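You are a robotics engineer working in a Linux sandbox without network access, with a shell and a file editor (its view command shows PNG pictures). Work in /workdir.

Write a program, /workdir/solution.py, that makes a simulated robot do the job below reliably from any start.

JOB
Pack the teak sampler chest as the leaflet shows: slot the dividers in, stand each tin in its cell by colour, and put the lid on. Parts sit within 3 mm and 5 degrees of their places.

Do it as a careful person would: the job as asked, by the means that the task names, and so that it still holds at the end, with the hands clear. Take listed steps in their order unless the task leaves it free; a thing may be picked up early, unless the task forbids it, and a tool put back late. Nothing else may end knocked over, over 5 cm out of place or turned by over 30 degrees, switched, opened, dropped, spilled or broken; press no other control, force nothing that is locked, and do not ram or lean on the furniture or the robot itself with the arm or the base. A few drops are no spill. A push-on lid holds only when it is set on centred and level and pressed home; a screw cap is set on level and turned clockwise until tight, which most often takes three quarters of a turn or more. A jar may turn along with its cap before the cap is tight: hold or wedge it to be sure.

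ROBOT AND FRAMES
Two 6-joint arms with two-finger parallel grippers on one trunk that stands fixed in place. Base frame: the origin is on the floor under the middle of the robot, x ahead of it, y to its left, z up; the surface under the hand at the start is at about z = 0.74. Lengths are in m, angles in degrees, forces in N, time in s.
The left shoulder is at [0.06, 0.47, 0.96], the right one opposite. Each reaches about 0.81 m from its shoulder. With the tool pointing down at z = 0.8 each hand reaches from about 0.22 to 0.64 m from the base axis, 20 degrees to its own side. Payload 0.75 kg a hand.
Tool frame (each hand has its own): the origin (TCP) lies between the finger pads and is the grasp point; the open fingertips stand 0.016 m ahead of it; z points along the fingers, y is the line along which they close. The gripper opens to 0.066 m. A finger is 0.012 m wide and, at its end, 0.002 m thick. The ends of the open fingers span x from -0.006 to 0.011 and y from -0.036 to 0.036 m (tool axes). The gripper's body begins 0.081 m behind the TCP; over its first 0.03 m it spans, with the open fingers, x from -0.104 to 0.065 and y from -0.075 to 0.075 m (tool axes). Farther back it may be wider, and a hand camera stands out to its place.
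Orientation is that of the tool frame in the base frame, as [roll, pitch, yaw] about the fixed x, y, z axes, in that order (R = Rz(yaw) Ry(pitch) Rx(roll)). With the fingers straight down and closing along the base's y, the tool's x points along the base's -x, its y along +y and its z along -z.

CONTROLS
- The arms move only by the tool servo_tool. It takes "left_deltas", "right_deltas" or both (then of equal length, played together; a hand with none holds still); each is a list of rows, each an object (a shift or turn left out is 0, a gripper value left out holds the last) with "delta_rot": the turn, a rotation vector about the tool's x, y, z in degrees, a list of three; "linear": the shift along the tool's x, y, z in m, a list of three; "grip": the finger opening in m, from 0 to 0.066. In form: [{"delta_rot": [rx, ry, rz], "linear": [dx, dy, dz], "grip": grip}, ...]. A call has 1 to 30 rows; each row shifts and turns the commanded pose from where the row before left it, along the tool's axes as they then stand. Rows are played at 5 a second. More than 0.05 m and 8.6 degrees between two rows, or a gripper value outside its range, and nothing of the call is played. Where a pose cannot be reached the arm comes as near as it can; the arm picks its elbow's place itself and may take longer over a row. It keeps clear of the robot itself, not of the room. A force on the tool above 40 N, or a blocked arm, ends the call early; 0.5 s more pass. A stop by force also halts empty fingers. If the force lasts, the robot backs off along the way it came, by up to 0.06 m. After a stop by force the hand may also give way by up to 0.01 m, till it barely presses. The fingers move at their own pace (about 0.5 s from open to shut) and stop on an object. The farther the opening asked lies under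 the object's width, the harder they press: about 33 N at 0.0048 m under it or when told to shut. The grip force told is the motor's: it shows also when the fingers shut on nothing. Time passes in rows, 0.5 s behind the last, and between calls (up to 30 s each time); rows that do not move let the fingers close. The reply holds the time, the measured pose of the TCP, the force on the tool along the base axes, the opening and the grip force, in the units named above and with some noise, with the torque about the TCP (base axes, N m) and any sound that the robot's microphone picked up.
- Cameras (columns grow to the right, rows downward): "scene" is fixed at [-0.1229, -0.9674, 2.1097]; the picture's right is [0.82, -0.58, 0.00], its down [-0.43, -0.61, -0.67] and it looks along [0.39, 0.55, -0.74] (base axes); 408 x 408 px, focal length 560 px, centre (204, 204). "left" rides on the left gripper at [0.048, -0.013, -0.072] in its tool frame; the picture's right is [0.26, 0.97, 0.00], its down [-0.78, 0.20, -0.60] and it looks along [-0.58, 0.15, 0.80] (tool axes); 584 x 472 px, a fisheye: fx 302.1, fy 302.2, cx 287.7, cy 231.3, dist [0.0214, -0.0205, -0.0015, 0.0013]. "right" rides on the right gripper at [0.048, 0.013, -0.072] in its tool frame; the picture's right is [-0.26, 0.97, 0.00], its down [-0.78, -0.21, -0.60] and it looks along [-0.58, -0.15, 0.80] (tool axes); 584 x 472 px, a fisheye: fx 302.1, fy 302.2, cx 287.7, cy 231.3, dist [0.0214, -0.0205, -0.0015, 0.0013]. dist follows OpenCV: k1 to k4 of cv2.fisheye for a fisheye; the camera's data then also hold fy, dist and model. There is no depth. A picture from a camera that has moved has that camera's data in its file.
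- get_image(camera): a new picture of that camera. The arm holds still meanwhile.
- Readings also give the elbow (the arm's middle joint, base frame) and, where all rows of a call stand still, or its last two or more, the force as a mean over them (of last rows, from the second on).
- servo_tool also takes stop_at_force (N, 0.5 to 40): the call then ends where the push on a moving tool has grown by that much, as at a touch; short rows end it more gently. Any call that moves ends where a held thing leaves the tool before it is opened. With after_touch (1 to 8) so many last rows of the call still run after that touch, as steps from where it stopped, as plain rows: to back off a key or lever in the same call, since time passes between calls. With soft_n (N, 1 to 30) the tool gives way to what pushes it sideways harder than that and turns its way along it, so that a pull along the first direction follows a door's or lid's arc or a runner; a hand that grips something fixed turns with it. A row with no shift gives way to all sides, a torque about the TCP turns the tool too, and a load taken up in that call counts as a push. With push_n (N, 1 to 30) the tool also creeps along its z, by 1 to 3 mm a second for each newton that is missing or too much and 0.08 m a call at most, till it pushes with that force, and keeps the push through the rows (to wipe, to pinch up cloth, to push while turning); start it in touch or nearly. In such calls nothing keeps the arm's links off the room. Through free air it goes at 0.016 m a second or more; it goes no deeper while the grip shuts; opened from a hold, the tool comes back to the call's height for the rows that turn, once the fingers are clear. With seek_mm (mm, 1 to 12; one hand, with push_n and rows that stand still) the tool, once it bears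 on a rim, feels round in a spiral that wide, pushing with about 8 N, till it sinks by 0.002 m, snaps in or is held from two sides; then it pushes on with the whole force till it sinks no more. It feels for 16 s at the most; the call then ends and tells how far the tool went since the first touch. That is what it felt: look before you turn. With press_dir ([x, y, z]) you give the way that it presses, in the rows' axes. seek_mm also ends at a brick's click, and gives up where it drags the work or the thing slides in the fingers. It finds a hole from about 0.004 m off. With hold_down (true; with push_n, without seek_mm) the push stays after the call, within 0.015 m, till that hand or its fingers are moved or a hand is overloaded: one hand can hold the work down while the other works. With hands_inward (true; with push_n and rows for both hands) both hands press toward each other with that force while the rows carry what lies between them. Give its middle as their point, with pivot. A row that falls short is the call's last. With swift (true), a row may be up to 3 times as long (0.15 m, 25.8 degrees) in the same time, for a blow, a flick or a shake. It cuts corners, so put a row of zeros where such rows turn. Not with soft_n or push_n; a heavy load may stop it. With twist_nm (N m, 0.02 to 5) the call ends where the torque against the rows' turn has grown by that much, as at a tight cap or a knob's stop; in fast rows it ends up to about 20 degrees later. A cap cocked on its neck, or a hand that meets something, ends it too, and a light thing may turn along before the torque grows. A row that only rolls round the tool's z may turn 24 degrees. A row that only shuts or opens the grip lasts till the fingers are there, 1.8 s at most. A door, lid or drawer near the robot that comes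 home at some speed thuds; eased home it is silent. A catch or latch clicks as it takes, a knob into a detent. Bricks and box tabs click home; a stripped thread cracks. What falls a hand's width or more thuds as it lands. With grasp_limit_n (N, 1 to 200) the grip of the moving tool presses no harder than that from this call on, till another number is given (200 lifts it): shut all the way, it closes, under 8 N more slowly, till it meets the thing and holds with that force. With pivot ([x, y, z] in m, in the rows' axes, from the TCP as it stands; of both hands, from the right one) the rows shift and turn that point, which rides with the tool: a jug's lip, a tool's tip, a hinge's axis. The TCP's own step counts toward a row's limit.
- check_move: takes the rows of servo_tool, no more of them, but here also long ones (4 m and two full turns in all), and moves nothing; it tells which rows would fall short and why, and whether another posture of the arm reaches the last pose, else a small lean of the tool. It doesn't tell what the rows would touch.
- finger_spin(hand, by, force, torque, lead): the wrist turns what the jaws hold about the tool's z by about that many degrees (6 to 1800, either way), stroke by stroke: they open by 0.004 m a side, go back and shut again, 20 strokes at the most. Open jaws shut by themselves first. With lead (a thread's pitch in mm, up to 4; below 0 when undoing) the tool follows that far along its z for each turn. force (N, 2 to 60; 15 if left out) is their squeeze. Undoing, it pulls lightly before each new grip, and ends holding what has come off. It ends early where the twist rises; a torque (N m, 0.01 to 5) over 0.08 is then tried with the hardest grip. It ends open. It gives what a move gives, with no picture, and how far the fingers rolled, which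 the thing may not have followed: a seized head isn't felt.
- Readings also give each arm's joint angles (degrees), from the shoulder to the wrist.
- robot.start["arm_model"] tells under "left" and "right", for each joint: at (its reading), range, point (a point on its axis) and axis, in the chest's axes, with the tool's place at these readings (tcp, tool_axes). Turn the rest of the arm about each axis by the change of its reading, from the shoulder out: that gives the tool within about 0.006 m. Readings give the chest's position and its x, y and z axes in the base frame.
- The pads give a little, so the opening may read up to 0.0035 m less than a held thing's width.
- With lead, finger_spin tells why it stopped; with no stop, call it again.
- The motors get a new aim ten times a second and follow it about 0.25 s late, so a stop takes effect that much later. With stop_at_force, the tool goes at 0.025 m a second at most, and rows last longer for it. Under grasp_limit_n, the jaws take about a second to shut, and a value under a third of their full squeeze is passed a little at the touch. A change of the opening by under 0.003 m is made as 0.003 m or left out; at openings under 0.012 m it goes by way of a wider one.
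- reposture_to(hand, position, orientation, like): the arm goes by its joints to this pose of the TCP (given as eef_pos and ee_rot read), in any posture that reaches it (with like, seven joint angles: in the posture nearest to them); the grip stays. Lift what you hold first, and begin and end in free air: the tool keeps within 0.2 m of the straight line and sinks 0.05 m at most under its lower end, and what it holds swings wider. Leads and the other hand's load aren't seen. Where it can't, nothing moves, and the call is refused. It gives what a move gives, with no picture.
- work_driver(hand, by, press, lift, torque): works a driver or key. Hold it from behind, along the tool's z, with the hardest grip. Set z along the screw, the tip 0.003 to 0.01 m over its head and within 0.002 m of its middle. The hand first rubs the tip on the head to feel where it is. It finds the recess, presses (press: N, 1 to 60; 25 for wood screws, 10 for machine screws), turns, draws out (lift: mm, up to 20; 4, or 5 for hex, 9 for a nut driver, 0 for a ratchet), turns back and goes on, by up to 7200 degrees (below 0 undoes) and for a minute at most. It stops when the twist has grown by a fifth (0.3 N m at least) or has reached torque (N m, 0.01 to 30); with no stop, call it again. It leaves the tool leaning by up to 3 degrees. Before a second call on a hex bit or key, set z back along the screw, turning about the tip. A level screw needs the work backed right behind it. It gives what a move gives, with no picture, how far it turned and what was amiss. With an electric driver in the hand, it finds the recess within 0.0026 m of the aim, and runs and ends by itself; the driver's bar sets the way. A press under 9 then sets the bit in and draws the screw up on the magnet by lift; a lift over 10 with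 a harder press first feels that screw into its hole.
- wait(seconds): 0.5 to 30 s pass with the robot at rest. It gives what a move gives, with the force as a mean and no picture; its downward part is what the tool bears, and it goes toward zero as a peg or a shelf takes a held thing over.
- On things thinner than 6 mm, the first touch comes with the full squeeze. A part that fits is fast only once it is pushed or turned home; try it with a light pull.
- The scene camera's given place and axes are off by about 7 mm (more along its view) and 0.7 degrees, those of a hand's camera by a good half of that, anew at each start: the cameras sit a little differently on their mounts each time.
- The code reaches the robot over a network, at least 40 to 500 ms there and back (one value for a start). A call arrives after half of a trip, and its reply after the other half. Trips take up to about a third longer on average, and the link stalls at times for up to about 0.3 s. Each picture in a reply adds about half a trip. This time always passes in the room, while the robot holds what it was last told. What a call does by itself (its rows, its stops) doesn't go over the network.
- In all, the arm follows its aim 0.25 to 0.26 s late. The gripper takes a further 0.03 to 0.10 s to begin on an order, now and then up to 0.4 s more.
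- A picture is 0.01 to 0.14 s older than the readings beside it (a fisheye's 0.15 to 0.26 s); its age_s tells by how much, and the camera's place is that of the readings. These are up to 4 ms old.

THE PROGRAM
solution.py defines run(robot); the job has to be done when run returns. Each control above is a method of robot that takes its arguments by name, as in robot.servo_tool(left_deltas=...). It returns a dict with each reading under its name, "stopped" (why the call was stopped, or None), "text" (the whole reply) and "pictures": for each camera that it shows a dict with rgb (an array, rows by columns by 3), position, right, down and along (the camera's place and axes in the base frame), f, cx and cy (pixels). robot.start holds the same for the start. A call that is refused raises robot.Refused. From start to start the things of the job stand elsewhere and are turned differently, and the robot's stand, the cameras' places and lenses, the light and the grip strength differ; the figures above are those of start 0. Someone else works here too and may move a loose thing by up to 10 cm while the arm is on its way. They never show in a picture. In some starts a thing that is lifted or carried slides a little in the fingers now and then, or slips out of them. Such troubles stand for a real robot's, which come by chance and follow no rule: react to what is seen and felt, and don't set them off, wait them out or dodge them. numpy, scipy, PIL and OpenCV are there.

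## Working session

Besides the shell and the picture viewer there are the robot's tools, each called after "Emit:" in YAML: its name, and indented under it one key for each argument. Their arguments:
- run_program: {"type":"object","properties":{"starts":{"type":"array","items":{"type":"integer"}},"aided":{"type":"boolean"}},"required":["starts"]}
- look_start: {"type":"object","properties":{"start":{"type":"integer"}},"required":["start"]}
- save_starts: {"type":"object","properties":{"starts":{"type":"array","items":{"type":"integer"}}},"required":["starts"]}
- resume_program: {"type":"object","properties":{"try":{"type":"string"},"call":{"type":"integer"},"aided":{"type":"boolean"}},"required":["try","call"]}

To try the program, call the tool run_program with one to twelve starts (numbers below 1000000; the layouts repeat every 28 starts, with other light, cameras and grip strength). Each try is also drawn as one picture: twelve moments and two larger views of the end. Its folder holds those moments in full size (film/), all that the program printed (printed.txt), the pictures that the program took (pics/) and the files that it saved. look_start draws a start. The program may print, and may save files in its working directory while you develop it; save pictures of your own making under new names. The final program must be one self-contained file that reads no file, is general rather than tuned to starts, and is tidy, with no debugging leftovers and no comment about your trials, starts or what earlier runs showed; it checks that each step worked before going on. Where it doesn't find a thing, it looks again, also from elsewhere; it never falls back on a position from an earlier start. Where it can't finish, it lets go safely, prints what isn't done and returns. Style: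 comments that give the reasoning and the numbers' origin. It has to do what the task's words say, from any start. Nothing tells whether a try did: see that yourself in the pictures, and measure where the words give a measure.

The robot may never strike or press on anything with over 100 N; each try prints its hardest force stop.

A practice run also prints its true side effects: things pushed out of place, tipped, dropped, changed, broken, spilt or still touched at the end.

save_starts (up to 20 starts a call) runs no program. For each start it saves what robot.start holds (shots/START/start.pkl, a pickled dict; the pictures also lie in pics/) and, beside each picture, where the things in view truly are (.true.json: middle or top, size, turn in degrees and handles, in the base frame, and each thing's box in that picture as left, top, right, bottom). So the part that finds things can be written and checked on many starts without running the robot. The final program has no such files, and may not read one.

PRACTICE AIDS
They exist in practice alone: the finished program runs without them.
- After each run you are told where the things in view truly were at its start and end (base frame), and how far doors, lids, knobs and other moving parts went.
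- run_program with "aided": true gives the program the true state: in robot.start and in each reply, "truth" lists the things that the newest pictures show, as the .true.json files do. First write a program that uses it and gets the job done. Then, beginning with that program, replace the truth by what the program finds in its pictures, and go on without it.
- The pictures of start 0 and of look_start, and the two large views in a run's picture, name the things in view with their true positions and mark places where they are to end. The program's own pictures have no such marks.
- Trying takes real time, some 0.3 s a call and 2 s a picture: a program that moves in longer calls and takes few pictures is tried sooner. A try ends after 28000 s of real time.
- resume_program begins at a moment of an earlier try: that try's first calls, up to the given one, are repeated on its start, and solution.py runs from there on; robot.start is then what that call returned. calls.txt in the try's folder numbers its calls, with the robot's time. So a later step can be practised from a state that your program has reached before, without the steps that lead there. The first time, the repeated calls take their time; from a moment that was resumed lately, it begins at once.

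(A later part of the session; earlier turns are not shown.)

```bash
cd /workdir && sed -n 1,520p solution.py
```

```text
"""Packs the teak sampler chest: three dividers, six tins by colour, and the lid.

The arms are read millimetres and degrees off, while a divider has only 0.6 mm of
play in its grooves, so all fine work is steered by sight. Solid models of the parts
are fitted to the edges in the hand cameras' pictures, and one Kalman filter keeps
the parts' poses together with the errors of the arms and the cameras.

The chest is first moved to where both arms reach all of it. Then each part, in the
leaflet's order, is found, gripped, measured in the fingers, lined up over its seat,
lowered, let go and looked at again. What has been moved or has slipped is searched
for anew; what has fallen over is righted by passing it to the other hand.
"""
from collections import Counter, namedtuple
from contextlib import suppress
from copy import copy
from dataclasses import dataclass
from functools import lru_cache
from itertools import product

import cv2
import numpy as np
from scipy import ndimage
from scipy.spatial import ConvexHull
from scipy.spatial.transform import Rotation

cv2.setNumThreads(1)    # the room's clock runs by processor time, and threads would add to it
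MM, DEG = 1e-3, np.pi / 180
TABLE = 0.74            # its height, as the robot's description gives it


# ---------------------------------------------------------------------------
# Poses are 4 x 4 matrices; a small change of a pose is a shift and a rotation
# vector, both in the pose's own axes.
# ---------------------------------------------------------------------------

def pose(place=(0, 0, 0), axes=np.eye(3)):
    T = np.eye(4)
    T[:3, :3], T[:3, 3] = axes, place
    return T


def inv(T):
    return pose(-T[:3, :3].T @ T[:3, 3], T[:3, :3].T)


def apply(T, points):
    return np.asarray(points) @ T[:3, :3].T + T[:3, 3]


def exp6(change):
    return pose(change[:3], cv2.Rodrigues(np.array(change[3:], float))[0])


def log6(T):
    return np.r_[T[:3, 3], Rotation.from_matrix(T[:3, :3]).as_rotvec()]


def rot_y(a):
    return np.array([[np.cos(a), 0, np.sin(a)], [0, 1, 0], [-np.sin(a), 0, np.cos(a)]])


def rot_z(a):
    return np.array([[np.cos(a), -np.sin(a), 0], [np.sin(a), np.cos(a), 0], [0, 0, 1]])


def flat(x, y, z, yaw=0.0):
    return pose((x, y, z), rot_z(yaw))


def yaw_of(T):
    return np.arctan2(T[1, 0], T[0, 0])


def wrap(angle, period=2 * np.pi):
    return (angle + period / 2) % period - period / 2


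def ramp(x, zero, one):
    """0 up to the one value, 1 from the other on, and a straight line between them."""
    return np.clip((x - zero) / (one - zero), 0, 1)


def carry(T):
    """Turns a small change given in a frame into the same change in T's axes."""
    R, (x, y, z) = T[:3, :3], T[:3, 3]
    cross = np.array([[0, -z, y], [z, 0, -x], [-y, x, 0]])
    return np.block([[R.T, -R.T @ cross], [np.zeros((3, 3)), R.T]])


def carried(covariance, T):
    return carry(T) @ covariance @ carry(T).T


# ---------------------------------------------------------------------------
# The arm: three links and a ball wrist, with the lengths of robot.start["arm_model"].
# ---------------------------------------------------------------------------

SHOULDER = {"left": np.array([0.06, 0.47, 0.96]), "right": np.array([0.06, -0.47, 0.96])}
UPPER_ARM, FOREARM, HAND = np.array([0.06, 0, 0.3]), 0.3, 0.1997


def joint_frames(side, q):
    """The frame that each joint turns, and last the tool's."""
    waist = pose(SHOULDER[side], rot_z(q[0]))
    shoulder = waist @ pose(axes=rot_y(q[1]))
    elbow = shoulder @ pose(UPPER_ARM, rot_y(q[2]))
    forearm = elbow @ pose((0, 0, FOREARM), rot_z(q[3]))
    wrist = forearm @ pose(axes=rot_y(q[4]))
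    return waist, shoulder, elbow, forearm, wrist, wrist @ pose((0, 0, HAND), rot_z(q[5]))


def tool_pose(side, q):
    return joint_frames(side, q)[-1]


def joints_for(side, T):
    """Elbow-up joint angles; the elbow is straight where T lies too far."""
    w = T[:3, 3] - HAND * T[:3, 2] - SHOULDER[side]
    upper, kink = np.linalg.norm(UPPER_ARM), np.arctan2(UPPER_ARM[0], UPPER_ARM[2])
    bend = np.arccos(np.clip((w @ w - upper ** 2 - FOREARM ** 2) / (2 * upper * FOREARM), -1, 1))
    waist = np.arctan2(w[1], w[0])
    shoulder = (np.arctan2(np.hypot(w[0], w[1]), w[2]) - kink
                - np.arctan2(FOREARM * np.sin(bend), upper + FOREARM * np.cos(bend)))
    M = (rot_z(waist) @ rot_y(shoulder + bend + kink)).T @ T[:3, :3]
    return np.array([waist, shoulder, bend + kink, np.arctan2(M[1, 2], M[0, 2]),
                     np.arccos(np.clip(M[2, 2], -1, 1)), np.arctan2(M[2, 1], -M[2, 0])])


def joint_jacobian(side, q):
    """The tool's small change, in its own axes, for each joint's."""
    frames = joint_frames(side, q)
    return np.stack([carry(inv(frame) @ frames[-1])[:, 3 + axis]
                     for frame, axis in zip(frames, (2, 1, 1, 2, 1, 2))], 1)


def pointing(yaw, lean=0.0):
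    """Tool axes with the fingers down, the camera looking toward yaw, leant that way."""
    return rot_z(yaw) @ rot_y(-lean) @ np.diag([-1.0, 1, -1])


# ---------------------------------------------------------------------------
# Shapes: unions of convex solids, each of one stuff, in mm about the middle
# of the thing's foot. The sizes are measured from close pictures of the parts.
# ---------------------------------------------------------------------------

(NOTHING, ROBOT, TEAK, GROOVE, BIRCH, BRASS,
 YELLOW, BLACK, RED, BLUE, WHITE, GREEN) = range(12)
STEP = 1.0 * MM     # between the points along an edge: two or three pixels at the fingers' distance


class Shape:
    """Keeps the solids' planes, to cast rays at, and points along their edges, to look for in pictures."""

    def __init__(self, *solids):
        planes, points, along, faces, owner = [], [], [], [], []
        for number, (_, corners) in enumerate(solids):
            corners = np.array(corners) * MM
            hull = ConvexHull(corners)
            own, face = np.unique(hull.equations.round(7), axis=0, return_inverse=True)
            face = face.ravel()
            planes.append(own)
            for i, k in np.argwhere(face[:, None] < face[hull.neighbors]):
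                a, b = corners[np.delete(hull.simplices[i], k)]
                count = int(np.ceil(np.linalg.norm(b - a) / STEP))
                points.append(a + np.outer((np.arange(count) + 0.5) / count, b - a))
                along += [(b - a) / count] * count
                faces += [own[[face[i], face[hull.neighbors[i, k]]], :3]] * count
                owner += [number] * count
        self.stuff = np.array([stuff for stuff, _ in solids])
        self.corners = np.vstack([corners for _, corners in solids]) * MM
        self.planes = np.vstack(planes).astype("f4")
        self.solid = np.repeat(np.arange(len(solids)), [len(p) for p in planes])
        self.first = np.searchsorted(self.solid, np.arange(len(solids)))
        self.points, self.along = np.vstack(points), np.array(along)
        self.faces, self.owner = np.array(faces), np.array(owner)
        self.sharp = (self.faces[:, 0] * self.faces[:, 1]).sum(1) < 0.8
        self.middle = (self.corners.min(0) + self.corners.max(0)) / 2
        self.radius = np.linalg.norm(self.corners - self.middle, axis=1).max()

    def cast(self, eye, rays):
        """Depth (inf for a miss), solid and normal of the face that each ray meets."""
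        slope = self.planes[:, :3] @ rays.T.astype("f4")
        slope[slope == 0] = 1e-9
        t = -(self.planes @ np.r_[eye, 1].astype("f4"))[:, None] / slope
        entering = np.where(slope < 0, t, -np.inf)
        enter = np.maximum.reduceat(entering, self.first)
        leave = np.minimum.reduceat(np.where(slope > 0, t, np.inf), self.first)
        enter[(enter > leave) | (enter < 0)] = np.inf
        solid = enter.argmin(0)
        plane = np.where(self.solid[:, None] == solid, entering, -np.inf).argmax(0)
        return enter.min(0), solid, self.planes[plane, :3]

    def gap(self, points):
        """How far at least the nearest of these points lies outside."""
        return np.maximum.reduceat(self.planes[:, :3] @ points.T + self.planes[:, 3:], self.first).min()


def box(stuff, xs, ys, zs):
    return stuff, [(x, y, z) for x in xs for y in ys for z in zs]


def turned(stuff, *rings, sides=28):
    """A round solid from (radius, height) rings."""
    angles = np.arange(sides) * 2 * np.pi / sides
    grow = 2 / (1 + np.cos(np.pi / sides))
    return stuff, [(grow * r * np.cos(a), grow * r * np.sin(a), z) for r, z in rings for a in angles]


def both(v):
    return -v, v


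def chest_shape():
    """182 x 128 on 3 mm feet: a shoulder at 40, a lip up to 48, six grooves 5 wide."""
    solids = [box(TEAK, both(91), both(64), (3.1, 12.7))]
    for s in (-1, 1):
        solids += [box(TEAK, (s * 84, s * 91), both(64), (3.1, 40)),
                   box(TEAK, both(91), (s * 57, s * 64), (3.1, 40)),
                   box(TEAK, (s * 79.3, s * 85.3), both(58.3), (5, 48)),
                   box(TEAK, both(85.3), (s * 52.3, s * 58.3), (5, 48)),
                   box(GROOVE, (s * 79.25, s * 83), both(2.6), (12.7, 48.05))]
        solids += [box(GROOVE, (x - 2.6, x + 2.6), (s * 52.25, s * 56), (12.7, 48.05)) for x in both(27)]
    return Shape(*solids)


CHEST = chest_shape()
# The long divider is notched from above, the short ones from below.
LONG = Shape(box(BIRCH, both(82), both(2), (0, 16)),
             *[box(BIRCH, xs, both(2), (0, 32)) for xs in ((-82, -29.55), both(24.45), (29.55, 82))])
SHORT = Shape(box(BIRCH, both(55), both(2), (16, 32)),
              *[box(BIRCH, xs, both(2), (0, 32)) for xs in ((-55, -2.55), (2.55, 55))])
LID = Shape(box(TEAK, both(91), both(64), (0, 40)), turned(BRASS, (9, 39), (9, 54), sides=16),
            turned(BRASS, (11, 54), (11, 60), (9, 62), sides=16))


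def tin_shape(colour):
    """The cap's chamfer shows as two edges; with only one, a fit may take either and err by 3 mm."""
    return Shape(turned(colour, (21.5, 0), (21.5, 46)), turned(colour, (22.5, 46), (22.5, 57.25), (21.75, 58)))


@lru_cache(8)
def gripper_shape(opening):
    """Two fingers, each a wedge on a root, as their outlines show; the body as the description has it."""
    wedge = [(8.64, 0, 16), (-1.2, 0, 16), (8.64, 2, 16), (-1.2, 2, 16), (19.03, 24.37, -36.06),
             (19.03, 4, -36.06), (-27.03, 7.12, -56), (-22, 24.37, -50)]
    root = [(x, y, z) for y in (6.9, 24.4) for x, z in
            ((19, -36), (27.9, -46), (29, -52), (19, -65), (19, -85), (-16.5, -85), (-16.5, -56))]
    return Shape(*[(ROBOT, (np.array(part) + (0, opening / MM / 2, 0)) * (1, side, 1))
                   for side in (1, -1) for part in (wedge, root)],
                 box(ROBOT, (-104, 65), both(75), (-150, -81)))


def bulk(opening):
    """Points that outline a gripper with its camera, and the camera's view toward the pads."""
    camera = [*product((30, 50, 70), (-30, -10, 10, 30), (-81, -58)), *np.linspace((48, 0, -72), (20, 0, -30), 5)]
    return np.vstack([gripper_shape(opening).points[::5], np.array(camera) * MM])


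# ---------------------------------------------------------------------------
# Pictures
# ---------------------------------------------------------------------------

def colour_of(rgb):
    """Red over green and green over blue, as logarithms, and the brightness; the 3 tames the grain in black."""
    r, g, b = np.moveaxis(rgb + 3, -1, 0)
    return np.log(r / g), np.log(g / b), (r + g + b) / 3


def likeness(stuff, rgb):
    """How much (0 to 1) colours look like a stuff, once the table is balanced to grey.

    Shade and sheen move a colour along a = 0.55 b; across that line teak lies
    0.14 from the table, the birch dividers, the trays and all greys. Each ramp
    spans the gap between a stuff's measured colours and those of its surroundings.
    """
    a, b, light = colour_of(rgb)
    red = a - 0.55 * b
    if stuff in (TEAK, GROOVE):
        return ramp(red, 0.02, 0.12) * ramp(red, 0.45, 0.3)
    if stuff == BIRCH:
        return ramp(b, -0.15, 0.15) * ramp(red, 0.12, 0.04) * ramp(red, -0.15, -0.07)
    if stuff in (BRASS, YELLOW):
        return ramp(b, 0.2, 0.6) * ramp(red, 0.02, -0.12) * ramp(a, -0.15, -0.02)
    if stuff == RED:
        return ramp(red, 0.2, 0.55)
    if stuff == GREEN:
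        return ramp(red, -0.1, -0.5) * ramp(a, -0.1, -0.3)
    if stuff == BLUE:
        return ramp(b, -0.25, -0.6) * ramp(a, -0.1, -0.3)
    grey = ramp(abs(red), 0.13, 0.06) * ramp(b, -0.48, -0.33)
    if stuff == WHITE:
        return grey * ramp(b, 0.0, -0.16) * ramp(light, 70, 150)
    return grey * ramp(b, 0.12, -0.02) * ramp(light, 120, 55)


def table_colour(rgb):
    """The commonest bright, warm colour of a picture that is mostly table; it gives the camera's cast."""
    a, b, light = colour_of(cv2.GaussianBlur(rgb.astype("f4"), (0, 0), 1.0))
    warm = (light > 80) & (a + b > 0.15)
    counts, a_bins, b_bins = np.histogram2d(a[warm], b[warm], 40, [[-0.1, 0.3], [0.05, 0.45]])
    i, j = np.unravel_index(ndimage.gaussian_filter(counts, 1.5).argmax(), counts.shape)
    return a_bins[i] + 0.005, b_bins[j] + 0.005


def camera_pose(picture):
    u, _, v = np.linalg.svd(np.stack([picture[axis] for axis in ("right", "down", "along")], 1))
    return pose(picture["position"], u @ v)


class View:
    """A picture with its lens. Points are given in the camera's axes."""

    def __init__(self, camera, picture, balance):
        self.camera, self.up = camera, camera_pose(picture)[2, :3]
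        self.focal = np.array([picture["f"], picture.get("fy", picture["f"])])
        self.centre = np.array([picture["cx"], picture["cy"]])
        self.dist = picture.get("dist")
        a, b = balance
        gains = np.exp([-a, 0, b]).astype("f4")
        self.rgb = (picture["rgb"].astype("f4") + 3) * gains - 3
        # The exposure changes from picture to picture; the table is brought to 140.
        a, b, light = colour_of(cv2.blur(self.rgb, (3, 3))[::4, ::4])
        table = (abs(a) < 0.05) & (abs(b) < 0.07) & (light > 50)
        if table.mean() > 0.05:
            self.rgb *= 140 / np.median(light[table])
        self.size = np.array(self.rgb.shape[1::-1])
        self.clear = np.ones(self.rgb.shape[:2], bool)

    def mask(self, scene):
        """The pixels that these shapes cover, with some 3 px to spare."""
        grid = np.stack(np.meshgrid(*[np.arange(1.5, n, 4) for n in self.size]), -1)
        met = np.isfinite(cast(scene, self.rays(grid.reshape(-1, 2)))[0]).reshape(grid.shape[:2])
        return cv2.resize(met.astype("f4"), tuple(self.size)) > 0.02

    def project(self, points):
        xy, z = points[..., :2], points[..., 2:]
        if self.dist is None:
            return self.centre + self.focal * xy / z
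        r = np.linalg.norm(xy, axis=-1, keepdims=True) + 1e-12
        angle = np.arctan2(r, z)
        return self.centre + self.focal * xy / r * angle * self.bulge(np.minimum(angle, 1.4))

    def bulge(self, angle):
        """OpenCV's fisheye polynomial."""
        return np.polyval([*self.dist[::-1], 1], angle ** 2)

    def rays(self, pixels):
        xy = (pixels - self.centre) / self.focal
        r = np.linalg.norm(xy, axis=-1, keepdims=True) + 1e-12
        angle = np.arctan(r) if self.dist is None else r
        for _ in range(0 if self.dist is None else 5):
            angle = r / self.bulge(angle)
        return np.concatenate([xy / r * np.sin(angle), np.cos(angle)], -1)

    def shows(self, pixels, margin=4):
        """Within the picture and the fisheye's bright circle (318 px), and not behind fingers."""
        inside = ((pixels > margin) & (pixels < self.size - 1 - margin)).all(-1)
        column, row = np.moveaxis(np.where(inside[..., None], pixels + 0.5, 0).astype(int), -1, 0)
        return inside & self.clear[row, column] & (np.linalg.norm(pixels - self.centre, axis=-1) < 318 - margin)

    def sample(self, pixels):
        pixels = pixels.astype("f4")
        return cv2.remap(self.rgb, pixels[..., 0], pixels[..., 1], cv2.INTER_CUBIC,
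                         borderMode=cv2.BORDER_REPLICATE).clip(0)


def cast(scene, rays):
    """Depth, thing, solid, stuff and normal of what rays meet in [(shape, pose), ...]."""
    depth = np.full(len(rays), np.inf)
    thing, solid, stuff = np.full((3, len(rays)), [[-1], [-1], [NOTHING]])
    normal = np.zeros_like(rays)
    for number, (shape, T) in enumerate(scene):
        middle = apply(T, shape.middle)
        near = np.flatnonzero(middle @ middle - np.maximum(rays @ middle, 0) ** 2 < shape.radius ** 2)
        if len(near):
            t, which, face = shape.cast(inv(T)[:3, 3], rays[near] @ T[:3, :3])
            won = t < depth[near]
            at = near[won]
            depth[at], thing[at], solid[at], normal[at] = t[won], number, which[won], face[won] @ T[:3, :3].T
            stuff[at] = shape.stuff[which[won]]
    return depth, thing, solid, stuff, normal


class Outline:
    """The edges of a thing that a view should show, as points some pixels apart.

    Rays cast on both sides of each point tell whether it is hidden and which
    stuffs meet there; each normal points from the edge's own stuff outward.
    """

    def __init__(self, view, shape, T, others, spacing=4.0):
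        self.view = view
        facing = np.einsum("nkj,nj->nk", shape.faces, inv(T)[:3, 3] - shape.points) > 0
        index = np.flatnonzero((facing[:, 0] != facing[:, 1]) | (facing.all(1) & shape.sharp))
        points = apply(T, shape.points[index])
        pixels = view.project(points)
        along = view.project(points + shape.along[index] @ T[:3, :3].T * 0.1) - pixels
        length = 10 * np.linalg.norm(along, axis=1) + 1e-9
        keep = view.shows(pixels) & (np.diff(np.cumsum(length) // spacing, prepend=0) > 0)
        index, points, pixels = index[keep], points[keep], pixels[keep]
        normals = along[keep, ::-1] * (10, -10) / length[keep, None]

        sides = pixels + np.multiply.outer([-2, -0.05, 0.05, 2], normals)
        *met, faces = cast([(shape, T), *others], view.rays(sides.reshape(-1, 2)))
        met = [m.reshape(4, -1) for m in (*met, faces @ view.up, faces @ T[:3, 2])]
        depth, thing, solid = met[:3]
        own = (thing == 0) & (solid == shape.owner[index])
        turn = (own[2] & ~own[1]) | (own[2] & own[1] & (met[4][2] > met[4][1]))
        depth, thing, solid, stuff, upward, axial, own = [np.where(turn, m[::-1], m) for m in (*met, own)]
        normals[turn] *= -1

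        # An edge shows where stuffs meet, where the depth leaps, or where a top meets a side.
        distance = np.linalg.norm(points, axis=1)
        open_to_view = own[1] & (depth[1:3].min(0) > distance - 1.5 * MM)
        meets_other = stuff[1] != stuff[2]
        overhangs = depth[2] > distance + 4 * MM
        self.glossy = shape.stuff[0] >= YELLOW
        crease = own[2] & (upward[1] - upward[2] > (0.2 if self.glossy else 0.5))
        clean = (stuff[0] == stuff[1]) & (stuff[3] == stuff[2])
        if shape.stuff[0] == ROBOT:
            keep = open_to_view & clean & meets_other
        else:
            clean |= (stuff[1] == GROOVE) & (stuff[2] == TEAK)
            keep = open_to_view & clean & (stuff[2] != ROBOT) & (meets_other | overhangs | crease)
        # Seen from within 26 degrees of its axis, a tin's side is a mirror.
        if self.glossy:
            keep &= (abs(axial[1]) > 0.5) | (abs(points @ T[:3, 2]) < 0.9 * distance)
        self.index = index[keep]
        self.points, self.pixels, self.normals = shape.points[self.index], pixels[keep], normals[keep]
        self.inner, self.outer = stuff[1, keep], stuff[2, keep]
        # Tops are lighter than sides, grooves and fingers darker than all around them.
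        self.lighter = np.select([np.isin(self.inner, (GROOVE, ROBOT)), crease[keep]], [-1, not self.glossy], 0)
        nudged = [view.project(apply(T @ exp6(1e-5 * e), self.points)) for e in np.eye(6)]
        self.jacobian = np.einsum("knj,nj->nk", nudged - self.pixels, self.normals) / 1e-5

    def candidates(self, reach, most=4):
        """Offsets along the normals (px) where the picture has such an edge, and their merit."""
        offsets = np.arange(-np.ceil(reach) - 2.5, np.ceil(reach) + 2.6, 0.5)
        line = self.pixels[:, None] + offsets[:, None] * self.normals[:, None]
        tangent = (self.normals[:, ::-1] * (1, -1))[:, None]
        colours = sum(self.view.sample(line + k * tangent) for k in (-1.3, 0, 1.3)) / 3
        slope = ndimage.gaussian_filter1d(colours, 1.2, axis=1, order=1)
        colours = ndimage.uniform_filter1d(colours, 3, axis=1)
        inner, outer, light = colours[:, 1:-9], colours[:, 9:-1], colours[:, 5:-5].mean(2)
        steep = np.linalg.norm(slope, axis=2)
        before, here, after = steep[:, 4:-6], steep[:, 5:-5], steep[:, 6:-4]
        # The grain makes slopes of up to 1.5 % of the brightness; four times that is a plain edge.
        merit = ramp(here / (light + 20), 0.015, 0.06) * (here > before) * (here >= after)
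        merit *= slope[:, 5:-5].sum(2) * self.lighter[:, None] <= 0
        merit *= self.view.shows(line[:, 5:-5])
        for own, other in set(zip(self.inner, self.outer)):
            rows = (self.inner == own) & (self.outer == other)
            inside, outside = likeness(own, inner[rows]), likeness(own, outer[rows])
            if own == BIRCH and other in (TEAK, GROOVE):
                # Teak in deep shade takes on the hue of birch, but is far darker.
                outside *= ramp(outer[rows].sum(2) / (inner[rows].sum(2) + 1), 0.4, 0.8)
            if own == GROOVE:
                merit[rows] *= outside
            elif own == other:
                merit[rows] *= 0.6 * (inside if self.glossy else np.minimum(inside, outside))
            else:
                merit[rows] *= ramp(inside, 0.1, 0.6) * (0.1 + 0.9 * ramp(inside - outside, 0, 0.3))
        best = np.argsort(-merit, axis=1)[:, :most]
        before, here, after, merit = [np.take_along_axis(m, best, 1) for m in (before, here, after, merit)]
        # A parabola through three samples places the steepest spot between them.
        fine = 0.25 * (after - before) / np.maximum(2 * here - before - after, 1e-6)
        return offsets[5:-5][best] + fine.clip(-0.5, 0.5), merit


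def settle(jacobian, offsets, merit, changes, widths):
    """Draws each of many guesses onto the edges near it, ever more narrowly.

    Changes are in units of the prior's spread. Neighbouring points err alike,
    so each counts as if it were good to 1 px, not to the 0.3 px it scatters by.
    A point whose edges have less merit than about 0.15 is as good as left out.
    """
    pairs = (jacobian[:, :, None] * jacobian[:, None, :]).reshape(-1, 36)
    for width in widths:
        miss = offsets - (changes @ jacobian.T)[..., None]
        pull = merit * np.exp(-0.5 * np.minimum((miss / width) ** 2, 60))
        total = pull.sum(2)
        aim = (pull * offsets).sum(2) / (total + 1e-12)
        weight = total / (total + 0.15) / max(1.0, width) ** 2
        stiffness = (weight @ pairs).reshape(-1, 6, 6)
        changes = np.linalg.solve(stiffness + np.eye(6), ((weight * aim) @ jacobian)[..., None])[..., 0]
    miss = offsets - (changes @ jacobian.T)[..., None]
    support = (merit * np.exp(-0.5 * np.minimum((miss / max(widths[-1], 0.8)) ** 2, 60))).max(2)
    return changes, stiffness, support


Sighting = namedtuple("Sighting", "pose information pull share least points surprise")


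def fit(view, shape, T, spread, others):
    """Fits a thing's pose in the camera's axes to the picture.

    spread is the covariance of T. Gives the pose, the picture's information
    about it with the pull that the prior still balances, the share of the border
    points that were found, of all and of its least found stuff, their number and
    by how many deviations the pose lies off T; None if too little is in view.
    """
    root = np.linalg.cholesky(spread + 1e-12 * np.eye(6))
    change, chance = np.zeros(6), np.random.default_rng(0)
    # The first stage tries many guesses within three deviations; two more refine the best one.
    for stage in range(3):
        moved = T @ exp6(root @ change)
        outline = Outline(view, shape, moved, others, spacing=(5, 4, 3)[stage])
        if len(outline.points) < 12:
            return None
        jacobian = outline.jacobian @ root
        wide = np.percentile(np.linalg.norm(jacobian, axis=1), 80)
        reach = np.clip(3 * wide, 4, 60) if stage == 0 else np.clip(wide, 3, 6) if stage == 1 else 2.5
        offsets, merit = outline.candidates(reach, 6 if reach > 10 else 3)
        offsets = offsets + (jacobian @ change)[:, None]
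        if stage == 0:
            guesses = chance.normal(size=(int(np.clip(8 * wide ** 1.5, 12, 400)), 6)) * 1.2
            guesses[0] = 0
            widths = [w for w in (8, 5, 3.5, 2.5) if w < wide] + [2, 1.5]
            guesses, _, support = settle(jacobian, offsets, merit, guesses, widths)
            guesses = guesses[np.argsort((guesses ** 2).sum(1) - 2 * support.sum(1))[:30]]
```

```bash
cd /workdir && sed -n 520,1000p solution.py
```

```text
            guesses = guesses[np.argsort((guesses ** 2).sum(1) - 2 * support.sum(1))[:30]]
            widths = [1.5, 1.2, 1, 1, 0.8]
        else:
            guesses, widths = change[None], [1.2, 1, 0.8, 0.7, 0.6, 0.6]
        guesses, stiffness, support = settle(jacobian, offsets, merit, guesses, widths)
        best = np.argmax(2 * support.sum(1) - (guesses ** 2).sum(1))
        change = guesses[best]
    unroot = np.linalg.inv(root)
    border = outline.inner != outline.outer
    groups = [border & (outline.inner == stuff) for stuff in set(shape.stuff)]
    shares = [support[best, group].mean() for group in groups if group.sum() >= 12]
    if not shares:
        return None
    return Sighting(T @ exp6(root @ change), unroot.T @ stiffness[best] @ unroot, unroot.T @ change,
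                    support[best, border].mean(), min(shares), border.sum(), np.linalg.norm(change))


# A map of the table as far as the arms reach, in cells of two or three pixels.
CELL = 2.5 * MM
GRID = np.stack(np.meshgrid(np.arange(0.16, 0.76, CELL), np.arange(-0.62, 0.62, CELL), indexing="ij"), -1)


def likely_places(view, camera, stuffs, floor, sizes, most=6):
    """Where on a floor a thing may be: [(score, x, y, yaw), ...].

    sizes holds heights and half sizes in mm. The footprint is where the picture
    shows the thing's stuff at all these heights; that map is matched with a
    rectangle (or, for one half size, a disc) and a clear margin round it.
    """
    heights, half = floor + np.array(sizes[0]) * MM, np.array(sizes[1]) * MM
    like = np.max([likeness(stuff, cv2.GaussianBlur(view.rgb, (0, 0), 0.7)) for stuff in stuffs], 0) - 0.5
    footprint = np.inf
    for z in heights:
        pixels = view.project(apply(inv(camera), np.dstack([GRID, np.full(GRID.shape[:2], z)]))).astype("f4")
        seen = cv2.remap(like, pixels[..., 0], pixels[..., 1], cv2.INTER_LINEAR) * view.shows(pixels)
        # Closing fills in the leaf on a tin, the knob on the lid and the dividers in the chest.
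        footprint = np.minimum(footprint, cv2.morphologyEx(seen, cv2.MORPH_CLOSE, np.ones((5, 5))))
    steps = np.arange(-np.ceil(np.linalg.norm(half) / CELL) - 7, np.ceil(np.linalg.norm(half) / CELL) + 8) * CELL
    x, y = np.meshgrid(steps, steps, indexing="ij")
    thin = min(half) < 15 * MM
    yaws = [0.0] if len(half) == 1 else np.arange(0, 180, 4 if thin else 9) * DEG
    scores = []
    for yaw in yaws:
        along, across = x * np.cos(yaw) + y * np.sin(yaw), y * np.cos(yaw) - x * np.sin(yaw)
        beyond = (np.hypot(x, y) - half[0] if len(half) == 1
                  else np.maximum(abs(along) - half[0], abs(across) - half[1]))
        inside, margin = beyond < 0, (beyond > 5 * MM) & (beyond < 15 * MM)
        if len(half) == 2:
            # What lies past a thin thing's ends counts more, to tell a short divider from the long one.
            margin = margin + 3.0 * (margin & (abs(across) < half[1]) & thin)
        scores.append(cv2.filter2D(footprint, -1, (inside / inside.sum() - margin / margin.sum()).astype("f4"),
                                   borderType=cv2.BORDER_CONSTANT))
    score, which = np.max(scores, 0), np.argmax(scores, 0)
    peaks = np.argwhere((score == ndimage.maximum_filter(score, 13)) & (score > 0.3))
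    return sorted(((score[i, j], *GRID[i, j], yaws[which[i, j]]) for i, j in peaks), reverse=True)[:most]


# ---------------------------------------------------------------------------
# What is known of the world: one Kalman filter over the arms' errors, the
# cameras' mounts and the things' poses. Seeing a thing that stands level on
# the table thus also calibrates the arm that looks.
# ---------------------------------------------------------------------------

SIDES = ("left", "right")
# Each joint reads off by a constant, and by some play that changes as it moves. Together
# these deviations make up the 2 to 6 degrees by which the tool lies off its reading.
JOINT_OFFSET = np.array([1.6, 0.8, 0.8, 3.2, 2.2, 2.2]) * DEG
JOINT_PLAY = np.array([0.1, 0.1, 0.1, 0.3, 0.25, 0.2]) * DEG


def spread(shift, turn):
    """A covariance from deviations in mm and degrees (one each, or one an axis)."""
    return np.diag(np.r_[np.ones(3) * shift * MM, np.ones(3) * turn * DEG] ** 2)


MISFIT = spread(0.6, 0.3)   # by how much a fit may stray because a shape is not quite the thing


class World:
    """Each entry has six numbers: a pose in its parent's axes, or an arm's joint errors.

    A thing's parent is the hand that holds it, the chest that it lies in, or None.
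    Only things whose place is known have a shape.
    """

    def __init__(self):
        self.value, self.slot, self.parent, self.shape = {}, {}, {}, {}
        self.covariance = np.zeros((0, 0))
        self.joints, self.opening = {}, {}
        for side in SIDES:
            self.put((side, "offset"), np.zeros(6), np.diag(JOINT_OFFSET ** 2))
            self.put((side, "play"), np.zeros(6), np.diag(JOINT_PLAY ** 2))

    def put(self, name, value, covariance, parent=None):
        """Forgets what was known of name and starts it afresh."""
        if name not in self.slot:
            self.slot[name] = slice(len(self.covariance), len(self.covariance) + 6)
            self.covariance = np.pad(self.covariance, (0, 6))
        at = self.slot[name]
        self.covariance[at] = self.covariance[:, at] = 0
        self.covariance[at, at] = covariance
        self.value[name], self.parent[name] = value, parent

    def lose(self, name):
        """Keeps of a thing only where it last was, as a place to begin the search."""
        self.put(name, self.where(name), spread(1, 1))
        self.shape.pop(name, None)

    def loosen(self, name, covariance):
        self.covariance[self.slot[name], self.slot[name]] += covariance

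    def sliding(self, name, shift, turn):
        """The spread, in a thing's own axes, of its sliding on the table however it lies."""
        return carried(spread((shift, shift, 0), (0, 0, turn)), pose(axes=self.where(name)[:3, :3]))

    def nudge(self, name, shift, turn):
        """Allows for a thing having slid by some mm and degrees."""
        self.loosen(name, self.sliding(name, shift, turn))

    def turn_about(self, name, half_turn):
        """Gives a thing the other axes in which its outline is the same."""
        at = self.slot[name]
        self.value[name] = self.value[name] @ half_turn
        self.covariance[at] = carry(half_turn) @ self.covariance[at]
        self.covariance[:, at] = self.covariance[:, at] @ carry(half_turn).T

    def arm_read(self, side, joints, opening):
        """What is known of a joint's play fades within about 5 degrees of its travel."""
        moved = abs(joints - self.joints.get(side, joints))
        kept = np.exp(-(moved + 0.2 * moved.max()) / (5 * DEG))
        at = self.slot[side, "play"]
        self.covariance[at] *= kept[:, None]
        self.covariance[:, at] *= kept
        self.covariance[at, at] += np.diag((1 - kept ** 2) * JOINT_PLAY ** 2)
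        self.value[side, "play"] = self.value[side, "play"] * kept
        self.joints[side], self.opening[side] = joints, opening

    def joint_error(self, side):
        return self.value[side, "offset"] + self.value[side, "play"]

    def frame(self, name):
        """A tool's, camera's or thing's pose in the base frame, and its Jacobian."""
        J = np.zeros((6, len(self.covariance)))
        if name is None:
            return np.eye(4), J
        if name in SIDES:
            q = self.joints[name] + self.joint_error(name)
            J[:, self.slot[name, "offset"]] = J[:, self.slot[name, "play"]] = joint_jacobian(name, q)
            return tool_pose(name, q), J
        above, J = self.frame(self.parent[name])
        J = carry(self.value[name]) @ J
        J[:, self.slot[name]] += np.eye(6)
        return above @ self.value[name], J

    def where(self, name):
        return self.frame(name)[0]

    def between(self, base, name):
        (A, JA), (B, JB) = self.frame(base), self.frame(name)
        T = inv(A) @ B
        return T, JB - carry(T) @ JA

    def doubt(self, base, name):
        J = self.between(base, name)[1]
        return J @ self.covariance @ J.T

    def absorb(self, base, name, seen, information, pull=np.zeros(6)):
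        """Takes in that name was seen at a pose in base's axes (iterated Kalman update).

        No picture is trusted beyond 0.1 mm, to which a camera's place is steady.
        """
        before, step = dict(self.value), np.zeros(len(self.covariance))
        for _ in range(3):
            T, J = self.between(base, name)
            shared = self.covariance @ J.T
            gain = shared @ np.linalg.inv(np.eye(6) + information @ (J @ shared + spread(0.1, 0.04)))
            step = gain @ (information @ (log6(inv(T) @ seen) + J @ step) + pull)
            for key, value in before.items():
                part = step[self.slot[key]]
                self.value[key] = value + part if value.ndim == 1 else value @ exp6(part)
        self.covariance -= gain @ information @ shared.T
        self.covariance = (self.covariance + self.covariance.T) / 2

    def shape_of(self, name):
        return gripper_shape(round(self.opening[name], 4)) if name in SIDES else self.shape[name]

    def scene(self, camera, without=()):
        """The grippers and things as [(shape, pose in the camera's axes), ...]."""
        to_camera = inv(self.where(camera))
        return [(self.shape_of(name), to_camera @ self.where(name))
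                for name in (*SIDES, *self.shape) if name not in without]

    def gap(self, points, names):
        """The least distance from these points to the named things or grippers."""
        return min([self.shape_of(name).gap(apply(inv(self.where(name)), points)) for name in names], default=1.0)

    def sight(self, view, name, slack=MISFIT):
        """Fits a thing or a gripper where the filter has it."""
        return fit(view, self.shape_of(name), self.between(view.camera, name)[0],
                   self.doubt(view.camera, name) + slack, self.scene(view.camera, [name]))


# ---------------------------------------------------------------------------
# Moving an arm. A joint stays where it is until its command is a band's width
# away, so the command is laid at the band's edge on the side it is to go to.
# ---------------------------------------------------------------------------

# Command less reading for a joint going down and going up, from slow sweeps.
BAND = np.array([[-0.12, -2.7, -0.9, -0.08, -0.25, -0.15],
                 [0.18, -0.35, 0.0, 0.12, 0.25, 0.18]]) * DEG
# The joints' ranges, less room for the band and short of a straight elbow or wrist.
RANGE = np.array([[-170, -25, 24, -125, 15, -165], [170, 67, 140, 125, 118, 165]]) * DEG
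WIDE = 0.066        # the gripper's full opening
STILL = {"linear": [0, 0, 0]}


class Setback(Exception):
    """A step did not work; it may be tried again from a fresh look."""


class Defeat(Exception):
    """The job cannot be finished."""


def pose_read(reply, side):
    turn = Rotation.from_euler("xyz", reply[side + "_ee_rot"], degrees=True)
    return pose(reply[side + "_eef_pos"], turn.as_matrix())


class Arm:
    def __init__(self, robot, world, side, hear):
        self.robot, self.world, self.side, self.hear = robot, world, side, hear
        self.camera, self.outward = (side, "camera"), np.sign(SHOULDER[side][1])
        self.band = BAND.copy()
        self.command = None                         # the pose that the rows have added up to
        self.held = self.width = self.plan = None   # what the hand holds, the opening on it, and what for

    @property
    def joints(self):
        return self.world.joints[self.side]

    @property
    def tool(self):
        return self.world.where(self.side)

    @property
    def opening(self):
        return self.world.opening[self.side]

    def joints_to(self, T):
        """What the joints will read when the tool truly is at T."""
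        return joints_for(self.side, T) - self.world.joint_error(self.side)

    def strain(self, T):
        """0 with all joints in the middle of their ranges, 1 with one at an end."""
        return (abs(2 * self.joints_to(T) - RANGE.sum(0)) / (RANGE[1] - RANGE[0])).max()

    def reaches(self, T):
        """Nearer than 0.255 m to the base's axis the hand would meet the trunk."""
        return np.hypot(*T[:2, 3]) > 0.255 and self.strain(T) < 1

    def resync(self, T=None):
        """Rows only add to the command; a move to a stated pose, by default the present one, makes it known."""
        for _ in range(3):
            self.command = tool_pose(self.side, self.joints + self.band.mean(0)) if T is None else T
            turn = Rotation.from_matrix(self.command[:3, :3]).as_euler("xyz", degrees=True)
            try:
                return self.hear(self.robot.reposture_to(hand=self.side, position=self.command[:3, 3].tolist(),
                                                         orientation=turn.tolist()))
            except self.robot.Refused:
                self.hear(self.robot.servo_tool(**{self.side + "_deltas": [{"linear": [0, 0, -0.03]}, STILL, STILL]}))
        raise Defeat(f"the {self.side} arm is stuck")

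    def serve(self, rows, **options):
        """One call; after a stop, or a push of the robot's own, the command is made known again."""
        reply = self.robot.servo_tool(**{self.side + "_deltas": rows}, **options)
        self.hear(reply)
        stopped = reply["stopped"] or any(key.startswith(self.side + " hand") for key in reply)
        if stopped or "push_n" in options:
            self.resync()
        # The fingers keep squeezing, so they shut when they lose what they hold.
        if self.held and self.opening < self.width / 2:
            name, self.held = self.held, None
            self.world.lose(name)
            raise Setback(f"the {name} slipped out of the fingers")
        if stopped:
            raise Setback(f"the {self.side} arm was stopped")

    def play(self, commands, grip=None, rest=0):
        """Plays commanded joint angles as rows, split to stay under 0.05 m and 8.6 degrees each."""
        rows = []
        for q in commands:
            whole = log6(inv(self.command) @ tool_pose(self.side, q))
            parts = int(max(np.linalg.norm(whole[:3]) / 0.049, np.linalg.norm(whole[3:]) / (8.4 * DEG))) + 1
            start = self.command
            for part in range(1, parts + 1):
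                T = start @ exp6(whole * part / parts)
                row, self.command = log6(inv(self.command) @ T), T
                rows.append({"linear": row[:3].tolist(), "delta_rot": (row[3:] / DEG).tolist()})
        rows += [dict(STILL) for _ in range(rest)]
        if grip is not None:
            rows[0]["grip"] = grip
        for first in range(0, len(rows), 30):
            self.serve(rows[first:first + 30])

    def lag(self):
        return joints_for(self.side, self.command) - self.joints

    def follow(self, path, grip=None, free=True, rest=2):
        """Goes through joint readings; a joint with next to no way to go is left stuck.

        The shoulder then stays at its band's edge, ready to go on; the others would creep there.
        Two rows of rest cover the 0.25 s by which the arm is late, and the age of the next picture.
        """
        way = np.diff([self.joints, *path], axis=0)
        lag, going, commands = self.band.mean(0), np.zeros(6, int), []
        lag[1] = self.lag()[1]
        moves = abs(way).sum(0) > 0.04 * DEG
        for q, step in zip(path, way):
            going = np.where(moves & (abs(step) > 0.04 * DEG / len(path)), np.sign(step), going).astype(int)
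            lag = np.where(going != 0, self.band[(going > 0) * 1, range(6)], lag)
            commands.append(np.where(moves, q, self.joints) + lag)
        self.play(commands, grip, rest)
        # Moves through free air correct the bands; one that falls over 1.2 degrees short has met something.
        miss = (self.lag() - lag) * abs(going)
        if free and (miss * going).max() < 1.2 * DEG:
            self.band[(going > 0) * 1, range(6)] += 0.3 * miss.clip(-0.5 * DEG, 0.5 * DEG)
            self.band[(going < 0) * 1, range(6)] += 0.1 * miss.clip(-0.5 * DEG, 0.5 * DEG)

    def go(self, T, pace=0.035, **how):
        """Takes the TCP straight to T, at pace m a row; the tool turns as the joints' own blend would."""
        first, last = self.joints, self.joints_to(T)
        a, b = tool_pose(self.side, first), tool_pose(self.side, last)
        turn = abs((last - first) @ [-1, 0, 0, 0, 0, 1]) + abs(last - first)[3:5].max() / 2
        count = int(max(np.linalg.norm(b[:3, 3] - a[:3, 3]) / pace, turn / (7 * DEG))) + 1
        path = [joints_for(self.side, pose(a[:3, 3] + (b[:3, 3] - a[:3, 3]) * t,
                                           tool_pose(self.side, first + (last - first) * t)[:3, :3]))
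                for t in np.arange(1, count) / count]
        self.follow([*path, last], **how)

    def back_off(self):
        self.go(self.tool @ pose((0, 0, -0.07)), pace=0.015, free=False)

    def miss(self, T):
        """How far (m) and by what angle the tool is from T."""
        off = log6(inv(self.tool) @ T)
        return np.linalg.norm(off[:3]), np.linalg.norm(off[3:])

    def grip(self, opening, **options):
        self.serve([{"grip": opening}, *[STILL] * 2], **options)

    def relax(self):
        """A joint creeps while its command lies at the band's edge, and stays put in the middle."""
        self.play([self.joints + self.band.mean(0)], rest=1)

    def press(self, force):
        """Pushes straight down for 2 s."""
        self.serve([STILL] * 10, push_n=force, press_dir=(-self.tool[2, :3]).tolist())


# ---------------------------------------------------------------------------
# The parts, in the leaflet's order. The chest's x runs along it and its brass
# plate, the front, is on its -y side; the cells are 54 mm apart.
# ---------------------------------------------------------------------------

FLOOR = 12.4                # mm, of the chest, over the table


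@dataclass
class Part:
    """Lengths in mm and angles in degrees, in the part's own axes."""
    shape: Shape
    footprint: tuple        # heights and half sizes of the patch that is searched for
    holds: list             # x, y, z of the fingertips and the way the hand faces
    opening: float          # of the fingers on the way down
    leeway: float           # by how much they may miss the hold
    squeeze: float          # N: enough for its weight and leverage, and no more
    play: tuple             # by how much it may shift and turn between the pads at a touch
    seat: tuple = None      # in the chest's axes
    facings: tuple = ()     # the ways the hand may face there
    tight: tuple = None     # by how much it may be off along and across as it enters
    watched: bool = False   # whether the other hand's camera is needed to put it in
    fallen: tuple = ()      # footprints after a fall, each with its stances: (roll about x, give or take, lift)
    along: tuple = ()       # where along its length a fallen one can be taken
    mark: tuple = ()        # flat patches (normal, points) with something that shows which end is up


def divider(shape, length, notches, notch_heights, holds, along, **more):
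    """It stands between blocks 10 mm high, and may come down on them or lean on them."""
    strip = [(notch + x, z) for notch in notches for x in range(-9, 10) for z in notch_heights]
    return Part(shape, ((8, 28), (length / 2, 3)), holds, opening=30, leeway=1.5, squeeze=15, play=(0.5, 1),
                watched=True, along=along, mark=[((0, s, 0), [(x, 2 * s, z) for x, z in strip]) for s in (-1, 1)],
                fallen=[(((18, 34), (length / 2, 3)), [(0, 2, 10), (0, 10, 6), (-30, 10, 0), (30, 10, 0)]),
                        (((9,), (length / 2, 13)), [(65, 10, 0), (90, 10, 1), (90, 10, 9), (115, 10, 0)])], **more)


def short_divider(x):
    """Held 18 mm off its middle, so that the fingers come down beside the long one."""
    return divider(SHORT, 110, [0], range(3, 14, 2), [(-18, 0, 19, 0), (18, 0, 19, 180)], (-48, -20, 20, 48),
                   seat=(x, 0, FLOOR), facings=(90, -90), tight=(0.6, 0.35))


def tin(colour, column, row):
    """The fingers stand on the cell's diagonal, where the neighbours leave room."""
    leaf = [(x, y, 58) for x in range(-14, 15, 2) for y in range(-14, 15, 2) if np.hypot(x, y) < 15]
    return Part(tin_shape(colour), ((12, 57), (21,)), [(0, 0, 43, yaw) for yaw in range(0, 360, 15)],
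                opening=66, leeway=2.5, squeeze=10, play=(0.4, 0.2), seat=(54 * column, 27 * row, FLOOR),
                facings=(45, 135, -45, -135), tight=(1.8, 1.8), along=(-11, 0), mark=[((0, 0, 1), leaf)],
                fallen=[(((20, 60), (20,)), [(0, 1, 3)]), (((13, 31), (19, 29)), [(90, 4, 0)])])


PARTS = {
    "chest": Part(CHEST, ((5, 44), (88, 61)), [(0, y, 25, yaw) for y in both(58) for yaw in (0, 180)]
                  + [(x, 0, 25, yaw) for x in both(85) for yaw in (90, -90)],
                  opening=46, leeway=4, squeeze=40, play=(1, 1)),
    "long divider": divider(LONG, 164, both(27), range(19, 30, 2), [(0, 0, 19, 0), (0, 0, 19, 180)],
                            (-72, -55, 55, 72), seat=(0, 0, FLOOR), facings=(0, 180), tight=(0.7, 0.35)),
    "first short divider": short_divider(-27),
    "second short divider": short_divider(27),
    "yellow tin": tin(YELLOW, -1, 1), "black tin": tin(BLACK, 0, 1), "red tin": tin(RED, 1, 1),
    "blue tin": tin(BLUE, -1, -1), "white tin": tin(WHITE, 0, -1), "green tin": tin(GREEN, 1, -1),
    "lid": Part(LID, ((3, 39), (90, 63)), [(0, 0, 45, 0), (0, 0, 45, 180)], opening=50, leeway=1.5,
                squeeze=20, play=(0.5, 1), seat=(0, 0, 40), facings=(0, 180), watched=True,
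                fallen=[(((8, 44), (90, 63)), [(0, 4, 3)])]),
}
TINS = [name for name in PARTS if name.endswith("tin")]
FINGERTIPS = np.array([3.7, 0, 16]) * MM    # their middle, in the tool's axes
TRAY_FLOOR = TABLE + 4 * MM
RIM = 48 * MM                               # of the chest, over the table


def hold_pose(hold, lean):
    """The tool's pose in the thing's axes; it leans about the line along which it closes."""
    return pose(np.array(hold[:3]) * MM, pointing(hold[3] * DEG, lean * DEG)) @ pose(-FINGERTIPS)


def seat_pose(name):
    return flat(*np.array(PARTS[name].seat) * MM, PARTS[name].facings[0] * DEG)


def raised(T, by):
    return pose((0, 0, by)) @ T


def rolled(shape, angle):
    """A turn about the x axis through a shape's middle."""
    return pose(shape.middle) @ exp6([0, 0, 0, angle, 0, 0]) @ pose(-shape.middle)


def lowest(shape, T):
    return apply(T, shape.corners)[:, 2].min()


def width_between(shape, held):
    """How wide a shape, at this pose in the tool's axes, is between the pads."""
    x, y, z = (apply(held, shape.points) - FINGERTIPS).T
    return np.ptp(y[(abs(x) < 6 * MM) & (abs(y) < WIDE / 2) & (z < 0)])


def lying(T):
    """Whether a thing is nearer to lying on its side than to standing on either end."""
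    return abs(T[2, 2]) < np.cos(50 * DEG)


# ---------------------------------------------------------------------------
# Looking for things and at them
# ---------------------------------------------------------------------------

OVER_ALL = 0.828    # clears the tallest things: the lid's knob (0.806) and a tin in its cell (0.811)
CLEAR = 0.86        # so does an empty hand with its TCP at this height, uncalibrated as it may be
FOUND = 0.36        # share of its outline that a thing shows at least where it really is
SURE = 0.55         # and more than this if it also lies as it is thought to
MARKED = 0.25       # a leaf or a notch gives its patch more contrast than this, grain and sheen less
# Spots to look at: a view is some 0.3 m wide, so between them they cover the table in reach.
SPOTS = [(0.55, 0.02), (0.55, -0.27), (0.55, 0.3), (0.35, -0.02), (0.36, -0.25), (0.36, 0.25), (0.5, -0.47),
         (0.5, 0.47), (0.55, -0.12), (0.55, 0.14), (0.26, -0.33), (0.26, 0.33), (0.3, -0.52), (0.3, 0.52)]


class Eyes:
    """Keeps the world up to date from the two hand cameras."""
```

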